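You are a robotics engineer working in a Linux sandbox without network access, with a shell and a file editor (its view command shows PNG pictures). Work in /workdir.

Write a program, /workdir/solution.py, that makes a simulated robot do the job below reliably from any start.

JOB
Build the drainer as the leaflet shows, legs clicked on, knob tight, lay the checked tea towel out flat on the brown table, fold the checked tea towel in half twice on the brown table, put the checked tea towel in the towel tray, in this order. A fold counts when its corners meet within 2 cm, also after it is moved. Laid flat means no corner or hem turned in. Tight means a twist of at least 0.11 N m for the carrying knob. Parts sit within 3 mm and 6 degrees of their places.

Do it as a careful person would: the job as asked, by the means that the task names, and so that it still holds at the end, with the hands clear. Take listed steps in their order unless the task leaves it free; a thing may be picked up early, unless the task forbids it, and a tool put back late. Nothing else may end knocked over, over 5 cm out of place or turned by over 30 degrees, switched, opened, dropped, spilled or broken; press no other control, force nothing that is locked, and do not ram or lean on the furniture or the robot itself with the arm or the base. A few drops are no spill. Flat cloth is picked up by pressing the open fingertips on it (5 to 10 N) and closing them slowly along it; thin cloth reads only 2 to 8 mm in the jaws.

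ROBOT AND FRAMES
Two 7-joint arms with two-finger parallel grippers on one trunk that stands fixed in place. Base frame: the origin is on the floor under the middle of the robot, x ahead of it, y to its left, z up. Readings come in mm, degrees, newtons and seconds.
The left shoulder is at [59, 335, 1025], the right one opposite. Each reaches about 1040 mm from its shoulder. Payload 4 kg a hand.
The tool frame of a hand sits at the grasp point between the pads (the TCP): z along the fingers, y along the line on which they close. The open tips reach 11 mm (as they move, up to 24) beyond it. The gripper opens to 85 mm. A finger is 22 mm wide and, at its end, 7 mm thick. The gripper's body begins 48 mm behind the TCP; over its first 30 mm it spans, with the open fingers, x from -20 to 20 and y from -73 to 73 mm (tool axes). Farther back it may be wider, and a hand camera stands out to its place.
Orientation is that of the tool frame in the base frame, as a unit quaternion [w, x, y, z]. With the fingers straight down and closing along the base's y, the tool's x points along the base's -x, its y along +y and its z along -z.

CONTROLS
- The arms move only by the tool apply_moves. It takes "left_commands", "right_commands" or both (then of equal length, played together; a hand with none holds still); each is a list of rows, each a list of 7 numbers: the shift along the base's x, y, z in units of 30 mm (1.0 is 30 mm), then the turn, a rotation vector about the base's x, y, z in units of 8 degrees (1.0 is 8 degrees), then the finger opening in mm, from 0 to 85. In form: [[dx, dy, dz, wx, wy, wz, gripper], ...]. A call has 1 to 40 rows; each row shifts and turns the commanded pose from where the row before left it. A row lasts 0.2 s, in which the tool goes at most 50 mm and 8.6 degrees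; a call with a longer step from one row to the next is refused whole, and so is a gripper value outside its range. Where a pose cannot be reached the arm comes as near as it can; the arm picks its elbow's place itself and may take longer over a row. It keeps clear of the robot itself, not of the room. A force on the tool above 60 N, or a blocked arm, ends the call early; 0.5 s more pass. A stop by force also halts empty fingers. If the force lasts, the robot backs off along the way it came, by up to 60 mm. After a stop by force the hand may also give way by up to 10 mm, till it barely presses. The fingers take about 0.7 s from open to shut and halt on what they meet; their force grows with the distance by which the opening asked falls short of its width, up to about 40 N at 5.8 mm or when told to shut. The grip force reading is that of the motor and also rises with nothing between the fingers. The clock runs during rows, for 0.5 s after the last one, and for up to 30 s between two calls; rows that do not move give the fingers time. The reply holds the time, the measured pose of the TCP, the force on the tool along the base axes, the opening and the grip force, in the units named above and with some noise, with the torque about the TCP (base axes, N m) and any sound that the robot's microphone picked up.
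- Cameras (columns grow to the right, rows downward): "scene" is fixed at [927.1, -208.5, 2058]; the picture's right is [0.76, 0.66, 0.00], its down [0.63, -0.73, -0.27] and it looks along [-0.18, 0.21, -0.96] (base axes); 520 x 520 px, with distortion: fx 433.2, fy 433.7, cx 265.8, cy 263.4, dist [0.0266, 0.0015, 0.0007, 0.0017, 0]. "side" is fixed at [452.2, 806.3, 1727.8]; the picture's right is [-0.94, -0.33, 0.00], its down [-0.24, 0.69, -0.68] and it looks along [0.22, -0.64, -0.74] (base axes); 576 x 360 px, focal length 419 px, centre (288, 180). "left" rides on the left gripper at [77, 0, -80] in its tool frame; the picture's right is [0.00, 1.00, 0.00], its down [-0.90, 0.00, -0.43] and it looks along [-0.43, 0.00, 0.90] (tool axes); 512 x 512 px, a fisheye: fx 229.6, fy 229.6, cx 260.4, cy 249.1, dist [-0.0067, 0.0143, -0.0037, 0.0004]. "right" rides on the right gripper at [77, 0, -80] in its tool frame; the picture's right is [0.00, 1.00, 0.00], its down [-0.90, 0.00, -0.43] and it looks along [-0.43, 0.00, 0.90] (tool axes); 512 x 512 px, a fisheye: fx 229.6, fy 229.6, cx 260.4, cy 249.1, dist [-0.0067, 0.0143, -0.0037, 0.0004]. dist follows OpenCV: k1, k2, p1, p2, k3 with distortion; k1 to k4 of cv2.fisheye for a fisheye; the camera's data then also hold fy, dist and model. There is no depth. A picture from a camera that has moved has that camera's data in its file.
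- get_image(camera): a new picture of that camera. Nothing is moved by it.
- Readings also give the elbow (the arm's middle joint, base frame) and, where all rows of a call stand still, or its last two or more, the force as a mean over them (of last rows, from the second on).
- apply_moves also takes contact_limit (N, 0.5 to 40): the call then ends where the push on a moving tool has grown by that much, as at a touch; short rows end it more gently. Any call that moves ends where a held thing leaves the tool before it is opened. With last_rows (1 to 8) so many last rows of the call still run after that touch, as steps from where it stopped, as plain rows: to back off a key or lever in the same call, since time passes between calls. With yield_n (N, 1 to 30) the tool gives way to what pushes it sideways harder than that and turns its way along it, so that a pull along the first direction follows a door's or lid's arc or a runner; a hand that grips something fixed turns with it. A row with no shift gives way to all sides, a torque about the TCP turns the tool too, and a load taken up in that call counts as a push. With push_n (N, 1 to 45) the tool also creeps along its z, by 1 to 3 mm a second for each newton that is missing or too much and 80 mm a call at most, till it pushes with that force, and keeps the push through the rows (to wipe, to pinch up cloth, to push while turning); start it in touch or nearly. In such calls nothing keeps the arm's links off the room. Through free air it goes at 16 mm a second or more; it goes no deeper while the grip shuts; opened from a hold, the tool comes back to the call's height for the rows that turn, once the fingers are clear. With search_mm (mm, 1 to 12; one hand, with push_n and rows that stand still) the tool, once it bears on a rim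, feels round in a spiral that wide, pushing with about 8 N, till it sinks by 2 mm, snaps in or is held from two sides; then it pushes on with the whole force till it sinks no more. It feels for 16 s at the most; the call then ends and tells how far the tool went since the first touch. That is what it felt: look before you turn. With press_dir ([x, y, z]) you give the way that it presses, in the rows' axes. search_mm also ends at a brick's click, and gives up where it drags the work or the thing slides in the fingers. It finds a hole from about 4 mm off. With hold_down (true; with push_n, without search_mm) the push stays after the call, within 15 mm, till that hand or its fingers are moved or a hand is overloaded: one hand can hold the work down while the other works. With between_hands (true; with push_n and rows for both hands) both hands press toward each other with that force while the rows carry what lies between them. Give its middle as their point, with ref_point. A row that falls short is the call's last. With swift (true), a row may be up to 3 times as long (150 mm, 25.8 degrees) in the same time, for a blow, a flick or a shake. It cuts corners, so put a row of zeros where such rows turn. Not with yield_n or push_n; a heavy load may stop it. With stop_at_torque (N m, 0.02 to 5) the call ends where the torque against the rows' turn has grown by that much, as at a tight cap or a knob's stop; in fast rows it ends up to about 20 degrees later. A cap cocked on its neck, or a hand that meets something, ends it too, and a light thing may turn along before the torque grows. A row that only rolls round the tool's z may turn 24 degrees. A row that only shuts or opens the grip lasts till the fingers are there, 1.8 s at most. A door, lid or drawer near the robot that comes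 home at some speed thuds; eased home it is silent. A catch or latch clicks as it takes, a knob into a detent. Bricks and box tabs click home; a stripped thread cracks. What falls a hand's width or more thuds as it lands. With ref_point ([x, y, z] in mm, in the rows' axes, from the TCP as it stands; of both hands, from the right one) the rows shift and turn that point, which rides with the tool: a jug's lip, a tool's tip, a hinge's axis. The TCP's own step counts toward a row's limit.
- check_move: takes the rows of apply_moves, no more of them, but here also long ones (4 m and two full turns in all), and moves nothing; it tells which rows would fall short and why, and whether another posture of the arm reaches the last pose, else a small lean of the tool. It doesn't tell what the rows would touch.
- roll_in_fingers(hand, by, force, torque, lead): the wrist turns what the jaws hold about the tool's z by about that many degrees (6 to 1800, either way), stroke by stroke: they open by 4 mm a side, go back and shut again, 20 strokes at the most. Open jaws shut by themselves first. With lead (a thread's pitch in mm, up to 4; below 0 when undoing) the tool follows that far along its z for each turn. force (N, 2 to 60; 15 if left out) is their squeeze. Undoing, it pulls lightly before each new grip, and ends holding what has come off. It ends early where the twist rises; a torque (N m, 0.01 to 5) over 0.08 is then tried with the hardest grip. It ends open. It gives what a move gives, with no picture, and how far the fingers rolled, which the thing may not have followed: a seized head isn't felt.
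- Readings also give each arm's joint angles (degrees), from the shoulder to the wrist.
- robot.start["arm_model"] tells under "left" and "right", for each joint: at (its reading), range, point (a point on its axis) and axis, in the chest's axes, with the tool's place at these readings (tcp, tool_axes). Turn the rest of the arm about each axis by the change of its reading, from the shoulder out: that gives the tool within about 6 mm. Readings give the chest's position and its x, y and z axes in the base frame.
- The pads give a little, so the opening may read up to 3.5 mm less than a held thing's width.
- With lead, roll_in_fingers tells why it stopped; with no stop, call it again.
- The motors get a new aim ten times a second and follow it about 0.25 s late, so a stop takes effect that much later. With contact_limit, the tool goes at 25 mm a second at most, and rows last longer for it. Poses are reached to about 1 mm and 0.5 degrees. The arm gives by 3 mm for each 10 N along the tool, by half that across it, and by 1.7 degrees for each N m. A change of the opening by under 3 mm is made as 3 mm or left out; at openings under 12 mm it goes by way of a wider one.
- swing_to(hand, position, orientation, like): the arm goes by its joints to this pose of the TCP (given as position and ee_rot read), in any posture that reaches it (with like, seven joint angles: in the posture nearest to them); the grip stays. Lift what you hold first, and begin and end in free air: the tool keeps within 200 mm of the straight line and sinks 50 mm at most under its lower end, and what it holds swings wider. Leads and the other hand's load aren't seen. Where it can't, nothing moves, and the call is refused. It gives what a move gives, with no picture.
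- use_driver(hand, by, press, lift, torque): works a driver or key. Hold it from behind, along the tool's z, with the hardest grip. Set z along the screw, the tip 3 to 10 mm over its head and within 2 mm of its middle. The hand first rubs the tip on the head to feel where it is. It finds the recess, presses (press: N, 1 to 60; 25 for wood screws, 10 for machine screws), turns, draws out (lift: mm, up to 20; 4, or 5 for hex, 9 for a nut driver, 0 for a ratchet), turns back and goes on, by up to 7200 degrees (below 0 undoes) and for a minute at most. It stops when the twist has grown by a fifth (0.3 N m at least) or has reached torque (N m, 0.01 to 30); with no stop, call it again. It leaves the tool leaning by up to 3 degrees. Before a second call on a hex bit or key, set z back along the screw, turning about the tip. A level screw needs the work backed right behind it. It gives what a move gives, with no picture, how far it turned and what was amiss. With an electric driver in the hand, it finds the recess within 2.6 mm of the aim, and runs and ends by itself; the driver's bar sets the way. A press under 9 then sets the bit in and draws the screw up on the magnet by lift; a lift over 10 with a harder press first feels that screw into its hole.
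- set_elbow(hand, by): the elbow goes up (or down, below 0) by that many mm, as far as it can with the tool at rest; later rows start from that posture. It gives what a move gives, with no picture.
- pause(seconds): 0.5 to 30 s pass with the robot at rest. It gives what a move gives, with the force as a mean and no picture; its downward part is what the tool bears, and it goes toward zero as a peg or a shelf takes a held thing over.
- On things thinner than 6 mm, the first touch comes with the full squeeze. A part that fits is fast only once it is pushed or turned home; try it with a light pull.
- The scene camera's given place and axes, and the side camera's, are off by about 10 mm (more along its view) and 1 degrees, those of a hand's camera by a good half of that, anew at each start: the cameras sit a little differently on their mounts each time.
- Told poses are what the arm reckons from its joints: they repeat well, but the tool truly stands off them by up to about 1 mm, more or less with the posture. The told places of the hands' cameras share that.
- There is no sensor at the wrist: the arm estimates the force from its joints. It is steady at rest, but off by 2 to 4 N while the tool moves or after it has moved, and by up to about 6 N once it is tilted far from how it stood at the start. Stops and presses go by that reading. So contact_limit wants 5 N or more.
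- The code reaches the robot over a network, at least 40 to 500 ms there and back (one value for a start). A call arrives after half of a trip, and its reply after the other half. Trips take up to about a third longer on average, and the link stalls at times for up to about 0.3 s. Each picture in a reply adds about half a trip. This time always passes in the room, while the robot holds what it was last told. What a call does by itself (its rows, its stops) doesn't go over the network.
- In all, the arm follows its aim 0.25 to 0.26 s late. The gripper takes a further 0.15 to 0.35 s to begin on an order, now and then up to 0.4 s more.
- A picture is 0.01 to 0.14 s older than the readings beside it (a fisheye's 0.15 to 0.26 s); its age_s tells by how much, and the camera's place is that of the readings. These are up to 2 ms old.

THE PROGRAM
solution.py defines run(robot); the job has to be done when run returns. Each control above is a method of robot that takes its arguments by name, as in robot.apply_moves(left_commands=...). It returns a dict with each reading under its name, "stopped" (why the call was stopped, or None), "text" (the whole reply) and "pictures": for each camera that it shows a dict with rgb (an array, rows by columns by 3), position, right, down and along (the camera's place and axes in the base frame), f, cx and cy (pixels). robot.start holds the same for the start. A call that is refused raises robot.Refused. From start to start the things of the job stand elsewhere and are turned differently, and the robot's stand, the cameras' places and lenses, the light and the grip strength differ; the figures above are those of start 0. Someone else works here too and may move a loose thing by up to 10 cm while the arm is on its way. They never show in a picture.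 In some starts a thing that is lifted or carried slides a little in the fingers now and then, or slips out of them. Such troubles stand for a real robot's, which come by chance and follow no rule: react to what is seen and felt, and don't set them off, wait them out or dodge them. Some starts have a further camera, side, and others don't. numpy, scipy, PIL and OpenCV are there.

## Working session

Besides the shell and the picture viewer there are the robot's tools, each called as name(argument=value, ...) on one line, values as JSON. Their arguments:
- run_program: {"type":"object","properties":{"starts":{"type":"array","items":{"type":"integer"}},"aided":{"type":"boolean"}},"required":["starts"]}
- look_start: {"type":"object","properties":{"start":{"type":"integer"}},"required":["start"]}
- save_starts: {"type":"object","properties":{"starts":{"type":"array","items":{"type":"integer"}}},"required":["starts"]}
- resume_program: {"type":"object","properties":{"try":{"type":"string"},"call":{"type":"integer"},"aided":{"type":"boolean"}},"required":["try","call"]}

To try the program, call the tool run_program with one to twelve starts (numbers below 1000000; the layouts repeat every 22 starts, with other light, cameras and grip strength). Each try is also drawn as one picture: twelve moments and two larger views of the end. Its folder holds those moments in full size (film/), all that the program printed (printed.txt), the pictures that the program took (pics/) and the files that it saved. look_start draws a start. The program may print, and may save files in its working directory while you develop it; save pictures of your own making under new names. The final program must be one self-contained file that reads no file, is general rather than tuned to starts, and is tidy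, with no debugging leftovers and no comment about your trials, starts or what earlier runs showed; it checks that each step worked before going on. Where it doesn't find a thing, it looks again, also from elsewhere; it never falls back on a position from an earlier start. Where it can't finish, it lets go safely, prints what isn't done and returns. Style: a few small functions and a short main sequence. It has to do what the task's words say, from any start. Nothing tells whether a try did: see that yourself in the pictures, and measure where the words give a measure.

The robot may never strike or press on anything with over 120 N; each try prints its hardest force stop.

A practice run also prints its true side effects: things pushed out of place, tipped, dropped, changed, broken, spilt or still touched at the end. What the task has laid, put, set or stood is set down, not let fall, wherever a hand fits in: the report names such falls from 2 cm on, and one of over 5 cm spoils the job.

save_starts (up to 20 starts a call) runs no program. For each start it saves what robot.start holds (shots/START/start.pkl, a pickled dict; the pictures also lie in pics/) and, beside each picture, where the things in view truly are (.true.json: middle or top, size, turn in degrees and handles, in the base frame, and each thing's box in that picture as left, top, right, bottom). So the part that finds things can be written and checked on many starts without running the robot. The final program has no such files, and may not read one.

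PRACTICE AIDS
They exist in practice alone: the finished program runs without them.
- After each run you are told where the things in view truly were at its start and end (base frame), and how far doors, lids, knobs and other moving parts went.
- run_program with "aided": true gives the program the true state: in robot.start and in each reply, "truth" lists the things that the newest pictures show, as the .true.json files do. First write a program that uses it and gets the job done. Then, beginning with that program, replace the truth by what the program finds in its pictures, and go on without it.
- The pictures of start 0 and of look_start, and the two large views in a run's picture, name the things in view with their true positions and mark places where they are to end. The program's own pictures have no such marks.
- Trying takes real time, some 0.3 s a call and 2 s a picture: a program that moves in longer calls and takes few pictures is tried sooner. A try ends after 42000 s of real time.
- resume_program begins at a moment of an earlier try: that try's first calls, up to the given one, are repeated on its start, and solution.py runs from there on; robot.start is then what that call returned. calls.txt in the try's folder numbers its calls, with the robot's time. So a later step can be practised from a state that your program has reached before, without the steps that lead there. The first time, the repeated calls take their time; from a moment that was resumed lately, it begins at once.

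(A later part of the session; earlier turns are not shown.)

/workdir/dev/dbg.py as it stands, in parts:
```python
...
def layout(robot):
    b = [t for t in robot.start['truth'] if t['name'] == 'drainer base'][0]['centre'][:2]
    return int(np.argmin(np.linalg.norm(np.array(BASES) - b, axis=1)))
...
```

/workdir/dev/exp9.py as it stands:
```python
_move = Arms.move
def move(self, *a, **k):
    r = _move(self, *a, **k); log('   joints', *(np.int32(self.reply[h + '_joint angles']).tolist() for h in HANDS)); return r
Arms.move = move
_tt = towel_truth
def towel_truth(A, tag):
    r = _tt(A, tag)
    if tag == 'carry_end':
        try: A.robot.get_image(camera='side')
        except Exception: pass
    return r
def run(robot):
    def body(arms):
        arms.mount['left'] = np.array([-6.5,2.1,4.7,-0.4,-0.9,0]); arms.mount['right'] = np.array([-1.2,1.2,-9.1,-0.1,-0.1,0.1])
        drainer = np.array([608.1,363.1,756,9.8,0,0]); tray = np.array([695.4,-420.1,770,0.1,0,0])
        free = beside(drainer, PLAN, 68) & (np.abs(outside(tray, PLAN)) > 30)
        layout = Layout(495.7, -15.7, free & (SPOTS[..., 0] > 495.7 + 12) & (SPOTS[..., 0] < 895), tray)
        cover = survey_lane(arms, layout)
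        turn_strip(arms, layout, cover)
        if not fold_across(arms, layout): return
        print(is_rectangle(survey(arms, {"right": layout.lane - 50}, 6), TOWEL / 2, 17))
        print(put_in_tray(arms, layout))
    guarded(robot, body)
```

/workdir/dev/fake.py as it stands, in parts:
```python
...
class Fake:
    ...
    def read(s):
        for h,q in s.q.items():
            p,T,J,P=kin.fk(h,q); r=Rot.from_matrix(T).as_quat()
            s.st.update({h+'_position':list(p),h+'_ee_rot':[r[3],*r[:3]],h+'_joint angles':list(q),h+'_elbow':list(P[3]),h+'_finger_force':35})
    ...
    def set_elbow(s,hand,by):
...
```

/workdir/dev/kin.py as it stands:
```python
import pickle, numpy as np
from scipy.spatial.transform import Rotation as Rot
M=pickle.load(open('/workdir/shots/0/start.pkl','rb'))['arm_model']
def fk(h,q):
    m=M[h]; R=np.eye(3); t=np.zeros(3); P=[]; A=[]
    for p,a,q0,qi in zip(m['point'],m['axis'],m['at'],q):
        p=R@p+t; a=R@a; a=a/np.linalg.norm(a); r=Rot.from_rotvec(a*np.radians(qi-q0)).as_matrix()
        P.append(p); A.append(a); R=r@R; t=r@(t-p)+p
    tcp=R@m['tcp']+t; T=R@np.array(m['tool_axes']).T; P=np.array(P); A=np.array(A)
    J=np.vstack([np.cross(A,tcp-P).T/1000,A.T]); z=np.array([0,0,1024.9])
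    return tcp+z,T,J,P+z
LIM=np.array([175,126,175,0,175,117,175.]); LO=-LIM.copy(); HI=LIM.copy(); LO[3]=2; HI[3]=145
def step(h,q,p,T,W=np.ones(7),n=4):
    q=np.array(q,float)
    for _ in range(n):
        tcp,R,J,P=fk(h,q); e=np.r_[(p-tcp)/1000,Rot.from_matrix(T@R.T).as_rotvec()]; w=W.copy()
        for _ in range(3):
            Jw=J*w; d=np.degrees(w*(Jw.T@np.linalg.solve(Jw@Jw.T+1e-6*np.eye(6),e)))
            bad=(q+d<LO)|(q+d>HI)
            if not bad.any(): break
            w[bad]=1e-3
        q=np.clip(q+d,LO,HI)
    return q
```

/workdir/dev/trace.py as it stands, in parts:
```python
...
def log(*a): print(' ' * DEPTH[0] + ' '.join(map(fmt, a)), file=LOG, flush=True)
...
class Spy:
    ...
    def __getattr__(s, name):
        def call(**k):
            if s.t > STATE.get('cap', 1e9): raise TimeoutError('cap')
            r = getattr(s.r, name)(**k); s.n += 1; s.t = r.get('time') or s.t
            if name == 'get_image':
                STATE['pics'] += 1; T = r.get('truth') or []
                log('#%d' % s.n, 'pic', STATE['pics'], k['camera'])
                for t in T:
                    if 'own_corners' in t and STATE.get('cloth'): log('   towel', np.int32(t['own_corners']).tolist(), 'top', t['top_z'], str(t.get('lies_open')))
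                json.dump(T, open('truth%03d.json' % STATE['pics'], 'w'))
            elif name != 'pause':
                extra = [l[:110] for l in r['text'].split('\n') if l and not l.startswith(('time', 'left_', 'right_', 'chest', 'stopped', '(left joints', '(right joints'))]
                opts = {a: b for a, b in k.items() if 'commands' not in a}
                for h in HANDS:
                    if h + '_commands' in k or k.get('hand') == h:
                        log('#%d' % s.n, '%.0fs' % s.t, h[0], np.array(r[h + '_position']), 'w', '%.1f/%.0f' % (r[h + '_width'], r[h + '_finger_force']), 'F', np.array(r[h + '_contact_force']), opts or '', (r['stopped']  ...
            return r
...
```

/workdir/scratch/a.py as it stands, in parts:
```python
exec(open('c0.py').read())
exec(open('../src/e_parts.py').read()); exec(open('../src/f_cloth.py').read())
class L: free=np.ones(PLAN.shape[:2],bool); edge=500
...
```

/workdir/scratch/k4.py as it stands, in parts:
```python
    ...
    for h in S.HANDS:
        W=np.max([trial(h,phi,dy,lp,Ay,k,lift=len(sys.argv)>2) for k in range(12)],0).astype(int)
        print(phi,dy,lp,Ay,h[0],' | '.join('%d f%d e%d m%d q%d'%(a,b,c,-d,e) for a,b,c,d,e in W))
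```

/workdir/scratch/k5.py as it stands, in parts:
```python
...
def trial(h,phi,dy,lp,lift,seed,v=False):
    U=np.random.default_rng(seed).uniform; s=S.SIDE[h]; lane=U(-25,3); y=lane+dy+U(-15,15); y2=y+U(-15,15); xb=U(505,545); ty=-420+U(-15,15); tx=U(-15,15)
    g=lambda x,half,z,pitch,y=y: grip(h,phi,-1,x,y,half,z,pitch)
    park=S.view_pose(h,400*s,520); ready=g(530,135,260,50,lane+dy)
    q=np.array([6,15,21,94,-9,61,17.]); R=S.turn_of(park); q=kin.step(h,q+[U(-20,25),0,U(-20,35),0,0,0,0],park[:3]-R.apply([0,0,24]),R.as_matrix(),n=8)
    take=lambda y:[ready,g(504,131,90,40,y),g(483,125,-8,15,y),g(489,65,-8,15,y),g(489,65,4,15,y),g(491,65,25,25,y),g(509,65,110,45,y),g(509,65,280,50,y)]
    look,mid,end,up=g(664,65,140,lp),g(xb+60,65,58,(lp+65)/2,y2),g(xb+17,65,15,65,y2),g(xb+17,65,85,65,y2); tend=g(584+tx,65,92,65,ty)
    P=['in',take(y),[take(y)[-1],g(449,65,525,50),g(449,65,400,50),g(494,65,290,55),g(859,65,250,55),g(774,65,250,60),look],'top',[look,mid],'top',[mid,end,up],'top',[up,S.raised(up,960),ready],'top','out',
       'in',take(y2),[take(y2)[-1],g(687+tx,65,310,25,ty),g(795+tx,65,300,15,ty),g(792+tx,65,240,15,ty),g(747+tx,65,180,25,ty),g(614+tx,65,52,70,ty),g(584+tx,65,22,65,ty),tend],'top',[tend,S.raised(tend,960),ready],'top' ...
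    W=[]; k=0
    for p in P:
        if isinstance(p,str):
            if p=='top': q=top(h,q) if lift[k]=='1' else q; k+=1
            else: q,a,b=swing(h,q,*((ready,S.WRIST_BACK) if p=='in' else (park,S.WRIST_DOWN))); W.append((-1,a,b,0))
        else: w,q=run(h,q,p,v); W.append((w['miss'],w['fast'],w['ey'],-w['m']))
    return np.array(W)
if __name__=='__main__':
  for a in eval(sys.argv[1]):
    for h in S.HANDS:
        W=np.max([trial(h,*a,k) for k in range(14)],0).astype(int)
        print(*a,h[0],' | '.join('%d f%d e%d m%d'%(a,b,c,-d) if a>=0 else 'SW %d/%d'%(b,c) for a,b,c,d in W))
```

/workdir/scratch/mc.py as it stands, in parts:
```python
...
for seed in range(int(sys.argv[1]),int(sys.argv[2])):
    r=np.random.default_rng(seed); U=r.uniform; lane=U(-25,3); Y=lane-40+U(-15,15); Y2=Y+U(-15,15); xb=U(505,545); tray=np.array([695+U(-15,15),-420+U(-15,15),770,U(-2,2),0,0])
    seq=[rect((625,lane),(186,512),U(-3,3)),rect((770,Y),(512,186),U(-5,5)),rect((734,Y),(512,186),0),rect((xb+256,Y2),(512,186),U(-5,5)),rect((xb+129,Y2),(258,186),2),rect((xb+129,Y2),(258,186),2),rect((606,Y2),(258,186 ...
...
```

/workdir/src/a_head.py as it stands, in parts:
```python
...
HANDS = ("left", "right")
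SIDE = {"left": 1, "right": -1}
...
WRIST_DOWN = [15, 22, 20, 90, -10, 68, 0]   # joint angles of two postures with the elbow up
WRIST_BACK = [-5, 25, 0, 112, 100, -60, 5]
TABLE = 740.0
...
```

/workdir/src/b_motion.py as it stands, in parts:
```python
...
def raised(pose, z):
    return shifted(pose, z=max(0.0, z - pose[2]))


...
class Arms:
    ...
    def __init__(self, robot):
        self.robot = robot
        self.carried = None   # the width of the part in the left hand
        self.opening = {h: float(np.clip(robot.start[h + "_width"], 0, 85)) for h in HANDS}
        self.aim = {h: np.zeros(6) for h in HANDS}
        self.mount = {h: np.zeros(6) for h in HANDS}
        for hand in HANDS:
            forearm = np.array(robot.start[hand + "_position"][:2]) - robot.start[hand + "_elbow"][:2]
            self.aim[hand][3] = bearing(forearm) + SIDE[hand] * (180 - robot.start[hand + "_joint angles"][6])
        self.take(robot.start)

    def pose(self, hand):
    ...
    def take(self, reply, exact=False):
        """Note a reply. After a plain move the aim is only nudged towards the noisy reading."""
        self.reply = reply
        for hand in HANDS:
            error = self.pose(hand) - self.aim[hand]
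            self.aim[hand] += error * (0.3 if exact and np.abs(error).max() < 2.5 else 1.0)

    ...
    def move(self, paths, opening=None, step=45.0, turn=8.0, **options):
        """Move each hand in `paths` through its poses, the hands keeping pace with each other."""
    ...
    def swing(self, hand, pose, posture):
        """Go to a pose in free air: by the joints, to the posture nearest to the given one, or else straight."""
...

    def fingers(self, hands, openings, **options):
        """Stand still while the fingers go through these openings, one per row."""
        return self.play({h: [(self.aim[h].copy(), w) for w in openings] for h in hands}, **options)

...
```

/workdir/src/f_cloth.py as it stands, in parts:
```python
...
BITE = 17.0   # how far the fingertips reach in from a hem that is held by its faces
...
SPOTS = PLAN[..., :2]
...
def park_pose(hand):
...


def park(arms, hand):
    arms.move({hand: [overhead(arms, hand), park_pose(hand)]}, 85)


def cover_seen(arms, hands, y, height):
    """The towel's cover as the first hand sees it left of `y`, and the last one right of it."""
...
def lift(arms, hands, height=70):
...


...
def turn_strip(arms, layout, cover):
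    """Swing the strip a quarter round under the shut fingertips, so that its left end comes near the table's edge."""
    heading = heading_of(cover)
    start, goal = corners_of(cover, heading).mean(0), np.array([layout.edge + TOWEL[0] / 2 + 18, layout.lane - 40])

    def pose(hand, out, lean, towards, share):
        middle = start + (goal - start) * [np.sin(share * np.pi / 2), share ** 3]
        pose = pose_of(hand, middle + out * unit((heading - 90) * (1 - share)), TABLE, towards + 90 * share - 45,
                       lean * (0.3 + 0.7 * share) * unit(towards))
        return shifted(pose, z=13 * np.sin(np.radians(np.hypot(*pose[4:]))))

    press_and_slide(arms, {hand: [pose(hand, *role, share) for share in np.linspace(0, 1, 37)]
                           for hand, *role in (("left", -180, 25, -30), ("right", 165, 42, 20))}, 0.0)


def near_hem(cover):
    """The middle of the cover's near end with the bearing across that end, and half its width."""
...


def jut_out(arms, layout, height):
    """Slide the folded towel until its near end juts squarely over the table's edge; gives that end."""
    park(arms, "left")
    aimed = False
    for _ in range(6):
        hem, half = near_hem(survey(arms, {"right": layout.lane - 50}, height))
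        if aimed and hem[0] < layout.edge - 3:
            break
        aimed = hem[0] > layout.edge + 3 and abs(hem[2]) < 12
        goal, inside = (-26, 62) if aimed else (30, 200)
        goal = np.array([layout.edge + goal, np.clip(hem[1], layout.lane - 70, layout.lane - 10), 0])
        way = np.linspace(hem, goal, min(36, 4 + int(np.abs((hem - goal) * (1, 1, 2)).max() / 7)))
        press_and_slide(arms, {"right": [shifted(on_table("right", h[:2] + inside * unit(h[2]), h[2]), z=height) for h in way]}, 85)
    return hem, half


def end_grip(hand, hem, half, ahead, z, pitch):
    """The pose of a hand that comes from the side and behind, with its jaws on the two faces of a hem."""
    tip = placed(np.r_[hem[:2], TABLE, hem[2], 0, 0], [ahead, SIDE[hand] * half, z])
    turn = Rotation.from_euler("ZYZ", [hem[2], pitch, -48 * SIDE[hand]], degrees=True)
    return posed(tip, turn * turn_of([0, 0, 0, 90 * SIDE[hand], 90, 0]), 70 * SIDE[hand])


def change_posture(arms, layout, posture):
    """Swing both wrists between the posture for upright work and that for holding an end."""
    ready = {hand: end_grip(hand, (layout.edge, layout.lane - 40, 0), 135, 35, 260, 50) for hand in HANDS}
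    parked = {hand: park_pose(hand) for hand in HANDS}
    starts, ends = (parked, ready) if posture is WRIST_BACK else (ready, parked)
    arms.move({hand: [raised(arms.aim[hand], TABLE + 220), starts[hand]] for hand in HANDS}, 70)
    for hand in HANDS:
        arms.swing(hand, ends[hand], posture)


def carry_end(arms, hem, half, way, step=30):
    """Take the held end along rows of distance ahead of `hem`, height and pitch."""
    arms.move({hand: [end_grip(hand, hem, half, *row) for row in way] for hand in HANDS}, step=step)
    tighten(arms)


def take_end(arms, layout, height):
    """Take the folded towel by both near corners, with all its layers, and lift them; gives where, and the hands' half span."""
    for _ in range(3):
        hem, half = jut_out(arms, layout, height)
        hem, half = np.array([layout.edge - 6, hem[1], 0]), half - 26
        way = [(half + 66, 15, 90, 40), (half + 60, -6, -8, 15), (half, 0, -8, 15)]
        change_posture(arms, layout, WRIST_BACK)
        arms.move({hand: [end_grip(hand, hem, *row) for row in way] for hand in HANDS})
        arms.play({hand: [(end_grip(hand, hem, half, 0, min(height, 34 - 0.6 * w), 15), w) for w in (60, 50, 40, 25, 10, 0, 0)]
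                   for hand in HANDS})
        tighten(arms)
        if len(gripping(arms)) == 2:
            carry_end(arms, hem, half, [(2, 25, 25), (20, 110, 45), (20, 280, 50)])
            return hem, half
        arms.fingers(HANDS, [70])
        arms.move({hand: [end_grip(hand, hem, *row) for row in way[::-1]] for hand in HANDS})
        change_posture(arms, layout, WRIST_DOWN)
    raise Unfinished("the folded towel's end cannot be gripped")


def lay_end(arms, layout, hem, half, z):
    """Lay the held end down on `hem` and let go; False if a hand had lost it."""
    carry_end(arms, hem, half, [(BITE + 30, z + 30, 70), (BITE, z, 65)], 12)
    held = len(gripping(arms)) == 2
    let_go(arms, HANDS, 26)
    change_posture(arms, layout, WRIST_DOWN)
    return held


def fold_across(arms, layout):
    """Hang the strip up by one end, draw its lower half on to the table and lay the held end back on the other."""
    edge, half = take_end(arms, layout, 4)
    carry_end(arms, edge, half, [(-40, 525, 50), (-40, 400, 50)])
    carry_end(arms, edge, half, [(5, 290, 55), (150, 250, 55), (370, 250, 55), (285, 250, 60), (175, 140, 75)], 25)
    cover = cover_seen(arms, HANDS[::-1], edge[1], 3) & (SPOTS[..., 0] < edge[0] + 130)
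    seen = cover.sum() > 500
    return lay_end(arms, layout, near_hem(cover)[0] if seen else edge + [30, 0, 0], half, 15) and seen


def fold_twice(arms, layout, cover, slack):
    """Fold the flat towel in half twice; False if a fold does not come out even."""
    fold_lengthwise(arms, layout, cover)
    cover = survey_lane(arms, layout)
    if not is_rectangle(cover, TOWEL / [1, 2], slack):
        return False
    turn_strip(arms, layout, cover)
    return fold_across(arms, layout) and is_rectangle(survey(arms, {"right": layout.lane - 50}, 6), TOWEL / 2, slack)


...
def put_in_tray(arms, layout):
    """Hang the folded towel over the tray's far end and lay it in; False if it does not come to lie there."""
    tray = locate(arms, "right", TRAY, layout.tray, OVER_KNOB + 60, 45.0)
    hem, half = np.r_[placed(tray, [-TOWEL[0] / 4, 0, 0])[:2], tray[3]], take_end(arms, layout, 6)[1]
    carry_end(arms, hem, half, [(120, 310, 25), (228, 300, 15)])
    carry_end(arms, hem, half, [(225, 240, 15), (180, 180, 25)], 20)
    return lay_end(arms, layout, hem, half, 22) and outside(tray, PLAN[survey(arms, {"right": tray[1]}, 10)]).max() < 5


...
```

```bash
cd /workdir && python3 - <<'P'
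p='dev/kin.py'; s=open(p).read()
a=s.index("def step")
s=s[:a]+'''def step(h,q,p,T,W=np.ones(7),n=4):
    q=np.array(q,float)
    for it in range(60):
        tcp,R,J,P=fk(h,q); e=np.r_[(p-tcp)/1000,Rot.from_matrix(T@R.T).as_rotvec()]; w=W.copy()
        if np.abs(e).max()<4e-4: break
        for _ in range(3):
            Jw=J*w; d=np.degrees(w*(Jw.T@np.linalg.solve(Jw@Jw.T+1e-4*np.eye(6),e))); d/=max(1,np.abs(d).max()/4)
            bad=(q+d<LO)|(q+d>HI)
            if not bad.any(): break
            w[bad]=1e-3
        q=np.clip(q+d,LO,HI)
    return q
'''
open(p,'w').write(s)
p='scratch/k5.py'; s=open(p).read()
s=s.replace(""",tend],'top',[tend,S.raised(tend,960),ready],'top','out']""",""",tend]]+(['top',[tend,S.raised(tend,960),ready],'top','out'] if h=='right' or lift[4:]!='xx' else [[tend,S.raised(tend,960),park]])""")
s=s.replace("    return np.array(W)\n","    return np.array(W+[(abs(q[4]),abs(q[6]),0,q[5]*-1)])\n").replace("range(14)","range(12)")
open(p,'w').write(s)
P
cd scratch; time python3 k5.py "[(48,-40,55,'0000xx'),(48,-30,55,'0100xx'),(50,-30,55,'0000xx'),(50,-30,55,'0100xx'),(52,-30,55,'0000xx'),(45,-30,55,'0100xx')]"
```

```text
48 -40 55 0000xx l SW 162/4 | 0 f12 e383 m4 | 0 f10 e445 m21 | 0 f15 e571 m30 | 0 f4 e579 m25 | 0 f10 e630 m22 | SW 204/199 | SW 162/1 | 0 f12 e385 m4 | 0 f8 e377 m21 | 0 f3 e399 m48 | 8 f3 e0 m60
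48 -40 55 0000xx r SW 197/0 | 0 f11 e520 m5 | 0 f8 e434 m20 | 0 f5 e474 m29 | 0 f5 e482 m24 | 0 f6 e463 m23 | SW 184/6 | SW 199/0 | 0 f11 e516 m5 | 0 f6 e605 m20 | 0 f5 e569 m23 | SW 193/0 | 9 f17 e0 m61
48 -30 55 0100xx l SW 163/3 | 0 f12 e383 m5 | 0 f9 e446 m21 | 0 f16 e566 m29 | 0 f16 e522 m0 | 0 f7 e575 m5 | SW 172/91 | SW 163/0 | 0 f12 e385 m5 | 0 f8 e378 m21 | 0 f3 e399 m48 | 8 f3 e0 m60
48 -30 55 0100xx r SW 192/0 | 0 f11 e506 m5 | 0 f8 e435 m20 | 0 f6 e475 m29 | 0 f3 e374 m23 | 0 f6 e372 m22 | SW 193/0 | SW 193/0 | 0 f11 e502 m5 | 0 f6 e608 m20 | 0 f5 e571 m23 | SW 187/0 | 9 f17 e0 m61
50 -30 55 0000xx l SW 168/3 | 0 f10 e381 m6 | 0 f9 e427 m21 | 0 f9 e459 m30 | 0 f5 e469 m25 | 0 f15 e635 m22 | SW 205/200 | SW 168/0 | 0 f10 e395 m6 | 0 f12 e373 m21 | 0 f3 e414 m49 | 11 f1 e0 m60
50 -30 55 0000xx r SW 197/0 | 0 f11 e515 m7 | 0 f8 e428 m21 | 0 f5 e466 m30 | 0 f4 e474 m24 | 0 f6 e454 m24 | SW 184/5 | SW 198/0 | 0 f11 e510 m7 | 0 f6 e606 m21 | 0 f5 e573 m21 | SW 193/0 | 9 f17 e0 m61
50 -30 55 0100xx l SW 168/3 | 0 f10 e381 m6 | 0 f9 e427 m21 | 0 f9 e459 m30 | 0 f3 e318 m24 | 0 f6 e345 m21 | SW 169/0 | SW 168/0 | 0 f10 e395 m6 | 0 f12 e373 m21 | 0 f3 e414 m49 | 11 f1 e0 m60
50 -30 55 0100xx r SW 197/0 | 0 f11 e515 m7 | 0 f8 e428 m21 | 0 f5 e466 m30 | 0 f3 e373 m24 | 0 f6 e376 m23 | SW 199/0 | SW 198/0 | 0 f11 e510 m7 | 0 f6 e606 m21 | 0 f5 e573 m21 | SW 193/0 | 9 f17 e0 m61
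52 -30 55 0000xx l SW 173/3 | 0 f9 e394 m8 | 0 f9 e415 m21 | 0 f6 e448 m31 | 0 f4 e453 m25 | 0 f8 e476 m23 | SW 154/52 | SW 173/0 | 0 f9 e409 m8 | 0 f25 e371 m21 | 0 f3 e433 m49 | 16 f5 e0 m61
52 -30 55 0000xx r SW 202/1 | 0 f11 e522 m9 | 0 f9 e425 m21 | 0 f4 e460 m31 | 0 f4 e468 m25 | 0 f6 e448 m24 | SW 191/4 | SW 203/0 | 0 f11 e518 m9 | 0 f6 e605 m21 | 0 f5 e577 m18 | SW 198/0 | 9 f17 e0 m61
45 -30 55 0100xx l SW 156/4 | 0 f14 e401 m0 | 0 f15 e463 m21 | 0 f5 e568 m29 | 0 f18 e530 m0 | 0 f5 e562 m5 | SW 163/75 | SW 155/1 | 0 f14 e405 m0 | 0 f8 e389 m21 | 0 f3 e380 m48 | 3 f7 e0 m60
45 -30 55 0100xx r SW 184/1 | 0 f11 e491 m3 | 0 f8 e454 m20 | 0 f11 e514 m27 | 0 f3 e355 m22 | 0 f6 e363 m21 | SW 185/0 | SW 185/0 | 0 f11 e486 m3 | 0 f6 e613 m20 | 0 f5 e569 m22 | SW 177/1 | 9 f17 e0 m61
real	0m45.038s
user	0m45.080s
sys	0m0.060s
```

```bash
cd /workdir && python3 - <<'P'
p='src/b_motion.py'; s=open(p).read()
s=s.replace('''    def fingers(self''','''    def lift_elbow(self, hand):
        self.take(self.robot.set_elbow(hand=hand, by=300), exact=True)

    def fingers(self''')
open(p,'w').write(s)
p='src/f_cloth.py'; s=open(p).read()
s=s.replace('''def park(arms, hand):
''','''def ready_pose(hand):
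    return end_grip(hand, (530, 0, 0), 130, 0, 260, 50)


def park(arms, hand):
    """Take a hand out of the way, its wrist bent down."""
    if arms.reply[hand + "_joint angles"][5] < -20:
        arms.move({hand: [raised(arms.aim[hand], TABLE + 220), ready_pose(hand)]}, 85)
        arms.lift_elbow(hand)
        arms.swing(hand, park_pose(hand), WRIST_DOWN)
''')
a=s.index("def change_posture"); b=s.index("def carry_end"); s=s[:a]+s[b:]
s=s.replace('''        change_posture(arms, layout, WRIST_BACK)
        arms.move({hand: [end_grip(hand, hem, *row) for row in way] for hand in HANDS})
''','''        for hand in HANDS:
            park(arms, hand)
            arms.swing(hand, ready_pose(hand), WRIST_BACK)
        arms.move({hand: [end_grip(hand, hem, *row) for row in way] for hand in HANDS}, 70)
''')
s=s.replace('''        change_posture(arms, layout, WRIST_DOWN)
    raise''','''        park(arms, "right")
    raise''')
s=s.replace('''    carry_end(arms, hem, half, [(BITE + 30, z + 30, 70), (BITE, z, 65)], 12)
''','''    carry_end(arms, hem, half, [(BITE, z, 65)], 10)
''').replace('''    change_posture(arms, layout, WRIST_DOWN)
''','''    for hand in HANDS:
        park(arms, hand)
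''').replace("def lay_end(arms, layout,","def lay_end(arms,").replace("-48 * SIDE","-51 * SIDE")
a=s.index("    carry_end(arms, edge, half, [(5, 290"); b=s.index("def fold_twice")
s=s[:a]+'''    carry_end(arms, edge, half, [(5, 290, 55), (150, 250, 55), (370, 250, 55), (285, 250, 55), (175, 140, 57)], 25)
    cover = cover_seen(arms, HANDS[::-1], edge[1], 3) & (SPOTS[..., 0] < edge[0] + 130)
    seen = cover.sum() > 500
    hem = near_hem(cover)[0] if seen else edge + [30, 0, 0]
    for row in ((110, 105, 58), (60, 58, 62)):
        for hand in HANDS:
            arms.lift_elbow(hand)
        carry_end(arms, hem, half, [row], 15)
    return lay_end(arms, hem, half, 15) and seen


'''+s[b:]
s=s.replace("[(225, 240, 15), (180, 180, 25)], 20)","[(225, 240, 15), (180, 180, 25), (50, 55, 62)], 20)").replace("lay_end(arms, layout, hem, half, 22)","lay_end(arms, hem, half, 22)")
s=s.replace("layout.lane - 40])","layout.lane - 30])").replace("layout.lane - 70, layout.lane - 10","layout.lane - 55, layout.lane - 5")
open(p,'w').write(s)
p='dev/trace.py'; s=open(p).read()
s=s.replace("            r = getattr(s.r, name)(**k); s.n","            try: r = getattr(s.r, name)(**k)\n            except s.Refused as e: log('REFUSED', name, str(e)[:300]); raise\n            s.n")
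s=s.replace("opts = {a: b for a, b in k.items() if 'commands' not in a}","opts = {a: b for a, b in k.items() if 'commands' not in a and a not in ('position', 'orientation', 'like')}")
s=s.replace("'F', np.array(r[h + '_contact_force']),","'F', np.array(r[h + '_contact_force']), 'q' + str(np.int32(r[h + '_joint angles']).tolist()).replace(' ', ''), 'e%d' % r[h + '_elbow'][1],")
open(p,'w').write(s)
p='dev/exp9.py'; s=open(p).read(); s=s[s.index("_tt = "):]
open(p,'w').write(s)
P
sed -i 's/Y=lane-40/Y=lane-30/' scratch/mc.py; sh mk.sh dev/trace.py dev/clear.py dev/ctrace.py dev/exp9.py; cd scratch; python3 mc.py 0 1 v; python3 mc.py 1 10 | grep -v "lim4': 1[34][09]}"| cut -c1-260
```

```text
1403 solution.py
elbow left [ 25  24   2  79   3  65 -24] [ 218  260 1408]
elbow right [ 62  36  73  84 -37  74  12] [ 188 -108 1358]
seed 0 -7 -44 -57 505
#1 l [550,142,1019] q[24,24,2,81,2,65,-23] e[218,262,1408] r [550,-157,1019] q[62,37,73,84,-37,75,11] e[188,-104,1356] 
#2 l [617,174,790] q[5,48,-15,84,14,40,49] e[373,304,1304] r [623,-173,791] q[46,58,58,92,-66,54,8] e[312,-72,1241] 
#3 l [617,174,768] q[6,50,-14,85,14,38,49] e[382,301,1293] r [623,-173,769] q[46,60,57,92,-68,52,10] e[320,-70,1230] 
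#4 l [580,-32,770] q[43,48,11,95,-25,12,-28] e[295,116,1300] r [919,-42,769] q[29,80,47,37,-69,35,75] e[423,-129,1090] {'ARMS': -160}
#5 l [580,-31,840] q[46,41,17,93,-23,22,-31] e[258,128,1336] r [918,-42,839] q[30,75,50,37,-66,40,72] e[415,-130,1128] {'ARMS': -154}
#6 l [515,400,1019] q[11,16,28,95,-11,61,19] e[178,312,1428] {'ARMS': -126}
#7 r [550,-57,1019] q[68,45,76,74,-44,82,1] e[182,-52,1317] 
#8 r [576,-45,780] q[56,65,61,74,-57,72,7] e[281,-13,1191] 
#9 r [576,-45,758] q[56,67,60,75,-59,70,8] e[285,-9,1179] 
#10 r [531,-46,758] q[61,64,61,85,-59,66,10] e[249,3,1198] 
#11 r [530,-46,828] q[62,59,65,83,-54,72,7] e[234,-10,1235] 
#12 r [550,-57,1019] q[67,44,76,74,-43,81,1] e[182,-54,1318] 
#13 l [515,400,1019] q[11,16,28,95,-11,61,19] e[178,312,1428] 
swing left [ -8  21   2 122  94 -57   5] [ 213  357 1415] off line 173 sink 0
#14 r [515,-399,1019] q[40,29,77,95,-36,71,43] e[227,-201,1388] 
swing right [ -8  21   2 122  94 -57   5] [ 213 -357 1415] off line 165 sink 18
#15 l [474,40,735] q[3,89,-7,128,46,-101,110] e[480,307,1032] r [474,-128,735] q[-15,88,-5,128,63,-92,114] e[463,-448,1033] 
#16 l [474,40,747] q[3,87,-7,129,45,-101,110] e[479,308,1044] r [474,-128,747] q[-15,87,-5,130,63,-92,114] e[463,-448,1045] 
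#17 l [499,40,1031] q[-17,20,-32,123,82,-34,5] e[195,379,1420] r [499,-128,1031] q[-19,17,-15,124,95,-50,1] e[177,-378,1425] 
#18 l [439,40,1151] q[-21,-2,-31,119,103,-47,-31] e[38,328,1445] r [439,-128,1151] q[-22,-2,-12,119,109,-62,-24] e[38,-326,1445] 
#19 l [655,40,892] q[-12,51,-30,96,102,-28,-6] e[379,409,1287] r [655,-128,892] q[-14,48,-15,96,103,-44,-5] e[362,-412,1305] 
elbow left [  6  47   1  97  87 -48  -3] [ 366  299 1311]
elbow right [ -4  47   0  97  95 -53  -3] [ 366 -360 1311]
#20 l [602,15,857] q[10,46,0,110,67,-45,13] e[362,278,1312] r [615,-153,857] q[-8,49,0,100,98,-57,3] e[376,-382,1296] 
elbow left [ 11  46   0 110  67 -46  13] [ 361  273 1312]
elbow right [ -7  49   1 100  98 -58   3] [ 377 -377 1296]
#21 l [553,11,811] q[13,50,0,116,60,-49,21] e[378,261,1290] r [566,-157,811] q[-8,52,1,107,95,-57,10] e[390,-385,1279] 
#22 l [511,8,768] q[14,56,1,121,54,-54,28] e[399,246,1259] r [524,-160,768] q[-9,56,1,112,93,-56,18] e[406,-395,1254] 
#23 l [511,8,768] q[14,56,1,121,54,-54,28] e[399,246,1259] r [524,-160,768] q[-9,56,1,112,93,-56,18] e[406,-395,1254] 
#24 l [511,8,838] q[13,44,0,123,60,-48,18] e[349,265,1322] r [523,-160,838] q[-9,46,2,114,98,-57,8] e[361,-384,1313] 
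#25 l [520,148,1011] q[-7,21,3,122,94,-58,5] e[213,355,1415] 
elbow left [ -7  21   3 122  94 -58   5] [ 213  355 1415]
swing left [ 6 15 21 94 -9 61 17] [ 175  322 1429] off line 174 sink 0
#26 l [515,399,1019] q[6,15,21,94,-9,61,17] e[175,322,1429] 
#27 r [520,-148,1011] q[-8,21,2,122,94,-57,5] e[213,-358,1415] 
elbow right [ -8  21   2 122  94 -57   5] [ 213 -358 1415]
swing right [ 6 15 21 94 -9 61 17] [ 175 -322 1429] off line 174 sink 0
#28 r [515,-400,1019] q[6,15,21,94,-9,61,17] e[175,-322,1429] 
#29 r [550,-57,1019] q[40,29,15,72,-2,69,-27] e[223,-197,1389] 
#30 l [515,399,1019] q[6,15,21,94,-9,61,17] e[175,322,1429] 
#31 r [550,-57,1019] q[40,29,15,72,-2,69,-27] e[223,-197,1389] 
#32 r [568,-60,782] q[33,51,9,77,-9,52,-18] e[339,-154,1285] 
#33 r [568,-60,760] q[32,53,9,77,-10,49,-18] e[347,-150,1273] 
#34 r [531,-62,760] q[35,50,9,85,-10,44,-21] e[327,-147,1293] 
#35 r [530,-62,830] q[35,43,11,83,-9,53,-22] e[299,-163,1327] 
#36 r [550,-57,1019] q[40,29,15,73,-2,69,-27] e[223,-197,1389] 
#37 l [515,399,1019] q[6,15,21,94,-9,61,17] e[175,322,1429] 
swing left [ -8  21   2 122  94 -57   5] [ 213  357 1415] off line 174 sink 0
#38 r [515,-399,1019] q[6,15,21,94,-9,61,17] e[175,-323,1429] 
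swing right [ -8  21   2 122  94 -57   5] [ 213 -357 1415] off line 174 sink 0
#39 l [474,26,735] q[6,88,-7,127,43,-102,108] e[478,284,1034] r [474,-142,735] q[-18,88,-4,128,65,-90,114] e[457,-467,1036] 
#40 l [474,26,749] q[6,86,-8,129,42,-102,108] e[477,285,1049] r [474,-142,749] q[-18,86,-4,130,65,-90,114] e[456,-468,1050] 
#41 l [499,26,1031] q[-16,21,-35,123,79,-31,6] e[201,379,1418] r [499,-142,1031] q[-20,17,-12,124,97,-52,1] e[177,-379,1425] 
#42 l [789,-322,1043] q[30,67,-21,43,53,-10,47] e[395,136,1189] r [790,-491,1043] q[-39,65,-7,44,104,-83,7] e[353,-574,1200] 
#43 l [618,-323,808] q[24,74,-41,63,42,1,40] e[430,168,1142] r [619,-492,808] q[-37,66,7,65,121,-84,-7] e[365,-567,1190] 
#44 l [586,-323,775] q[26,74,-37,67,39,-2,38] e[425,155,1140] r [587,-493,775] q[-37,67,9,69,123,-83,-4] e[364,-573,1182] 
#45 l [586,-323,775] q[26,74,-37,67,39,-2,38] e[425,155,1140] r [587,-493,775] q[-37,67,9,69,123,-83,-4] e[364,-573,1182] 
#46 l [586,-323,845] q[25,68,-40,68,38,2,37] e[415,171,1184] r [587,-492,845] q[-37,60,9,71,124,-86,-9] e[348,-558,1229] 
#47 l [515,400,1019] q[-33,18,-31,93,10,61,0] e[164,407,1425] 
#48 r [520,-148,1011] q[-13,21,-4,122,95,-55,5] e[211,-371,1415] 
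elbow right [ -9  21   0 122  94 -57   5] [ 212 -361 1415]
swing right [ 6 15 21 94 -9 61 17] [ 175 -322 1429] off line 172 sink 0
#49 r [515,-400,1019] q[6,15,21,94,-9,61,17] e[175,-322,1429] 
#50 r [550,-407,1019] q[4,20,21,88,-11,63,18] e[209,-323,1418] 
t 142.80000000000004
seed 1 -10 -27 -37 542
#22 l [562,66,768] q[1,57,0,106,84,-51,12] e[416,325,1248] r [549,-102,768] q[0,56,0,116,72,-53,22] e[410,-337,1257] {'left LOW': -945}
#23 l [562,66,768] q[1,57,0,106,84,-51,12] e[416,325,1248] r [549,-102,768] q[0,56,0,116,72,-53,22] e[410,-337,1257] {'left LOW': -945}
t 143.6
seed 2 -17 -53 -44 508
#4 l [580,-42,770] q[44,49,12,93,-24,13,-30] e[292,109,1297] r [919,-53,769] q[27,78,38,39,-61,32,76] e[429,-144,1105] {'ARMS': -168}
#5 l [580,-42,840] q[47,42,17,91,-22,23,-33] e[257,122,1333] r [918,-53,839] q[28,73,41,38,-59,37,72] e[419,-145,1143] {'ARMS': -160}
#6 l [515,400,1019] q[11,16,27,95,-11,61,19] e[178,312,1428] {'ARMS': -131}
t 142.60000000000002
seed 3 -22 -60 -51 528
#22 l [546,49,768] q[4,57,0,110,79,-52,16] e[413,306,1252] r [535,-119,768] q[-3,56,1,118,74,-54,24] e[409,-353,1258] {'left LOW': -945}
#23 l [546,49,768] q[4,57,0,110,79,-52,16] e[413,306,1252] r [535,-119,768] q[-3,56,1,118,74,-54,24] e[409,-353,1258] {'left LOW': -945}
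t 143.6
seed 4 1 -28 -13 508
#6 l [515,400,1019] q[11,16,28,95,-11,61,20] e[178,311,1428] {'ARMS': -167}
t 142.59999999999997
seed 5 -2 -23 -22 516
#6 l [515,400,1019] q[11,16,28,95,-11,61,20] e[178,312,1428] {'ARMS': -141}
t 142.79999999999998
seed 6 -9 -44 -48 519
#22 l [538,51,768] q[5,56,1,111,77,-53,17] e[411,302,1253] r [527,-117,768] q[-3,56,0,120,73,-54,26] e[408,-354,1259] {'left LOW': -945}
#23 l [538,51,768] q[5,56,1,111,77,-53,17] e[411,302,1253] r [527,-117,768] q[-3,56,0,120,73,-54,26] e[408,-354,1259] {'left LOW': -945}
t 143.0
seed 7 -7 -25 -17 514
#6 l [515,399,1019] q[32,21,59,95,-24,65,32] e[199,251,1414] {'ARMS': -144}
t 142.4
seed 8 -15 -31 -36 536
#6 l [515,399,1019] q[33,22,61,95,-26,65,33] e[202,245,1411] {'ARMS': -140}
#22 l [548,48,768] q[5,56,0,112,72,-51,18] e[411,298,1254] r [548,-120,768] q[-3,56,0,113,82,-53,18] e[411,-359,1254] {'left LOW': -951}
t 143.4
seed 9 0 -37 -33 536
#4 l [580,-25,770] q[48,49,21,96,-50,16,-6] e[277,93,1296] r [918,-36,769] q[29,80,44,36,-65,34,73] e[424,-131,1091] {'ARMS': -166}
#5 l [580,-25,840] q[54,43,30,94,-44,26,-13] e[236,95,1326] r [918,-36,839] q[30,74,47,36,-63,40,70] e[416,-132,1129] {'ARMS': -160}
#6 l [515,399,1019] q[25,18,47,95,-19,63,27] e[189,277,1421] {'ARMS': -131}
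#22 l [548,52,768] q[4,56,0,112,74,-51,18] e[411,306,1254] r [546,-116,768] q[-2,56,1,113,80,-54,19] e[411,-353,1255] {'left LOW': -951}
t 143.00000000000003
```

```bash
cd /workdir && cat mk.sh && ls src dev && wc -l src/*.py dev/*.py solution.py && cat dev/exp9.py
```

```text
cd /workdir; cat src/[a-z]_*.py "$@" > solution.py; python3 -m py_compile solution.py && wc -l solution.py
dev:
base0.py
cam.py
clear.py
cloth0.py
ctrace.py
dbg.py
dtrace.py
exp1.py
exp2.py
exp3.py
exp4.py
exp5.py
exp6.py
exp7.py
exp8.py
exp9.py
fake.py
kin.py
mont.py
trace.py

src:
a_head.py
b_motion.py
c_camera.py
d_sight.py
e_parts.py
f_cloth.py
z_main.py
    28 src/a_head.py
   157 src/b_motion.py
    53 src/c_camera.py
   177 src/d_sight.py
   351 src/e_parts.py
   461 src/f_cloth.py
    27 src/z_main.py
    45 dev/base0.py
    53 dev/cam.py
    43 dev/clear.py
    73 dev/cloth0.py
    30 dev/ctrace.py
    55 dev/dbg.py
    10 dev/dtrace.py
   105 dev/exp1.py
   156 dev/exp2.py
   141 dev/exp3.py
     8 dev/exp4.py
    14 dev/exp5.py
    15 dev/exp6.py
    15 dev/exp7.py
    31 dev/exp8.py
    19 dev/exp9.py
    64 dev/fake.py
    24 dev/kin.py
    11 dev/mont.py
    57 dev/trace.py
  1403 solution.py
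  3626 total
_tt = towel_truth
def towel_truth(A, tag):
    r = _tt(A, tag)
    if tag == 'carry_end':
        try: A.robot.get_image(camera='side')
        except Exception: pass
    return r
def run(robot):
    def body(arms):
        arms.mount['left'] = np.array([-6.5,2.1,4.7,-0.4,-0.9,0]); arms.mount['right'] = np.array([-1.2,1.2,-9.1,-0.1,-0.1,0.1])
        drainer = np.array([608.1,363.1,756,9.8,0,0]); tray = np.array([695.4,-420.1,770,0.1,0,0])
        free = beside(drainer, PLAN, 68) & (np.abs(outside(tray, PLAN)) > 30)
        layout = Layout(495.7, -15.7, free & (SPOTS[..., 0] > 495.7 + 12) & (SPOTS[..., 0] < 895), tray)
        cover = survey_lane(arms, layout)
        turn_strip(arms, layout, cover)
        if not fold_across(arms, layout): return
        print(is_rectangle(survey(arms, {"right": layout.lane - 50}, 6), TOWEL / 2, 17))
        print(put_in_tray(arms, layout))
    guarded(robot, body)
```

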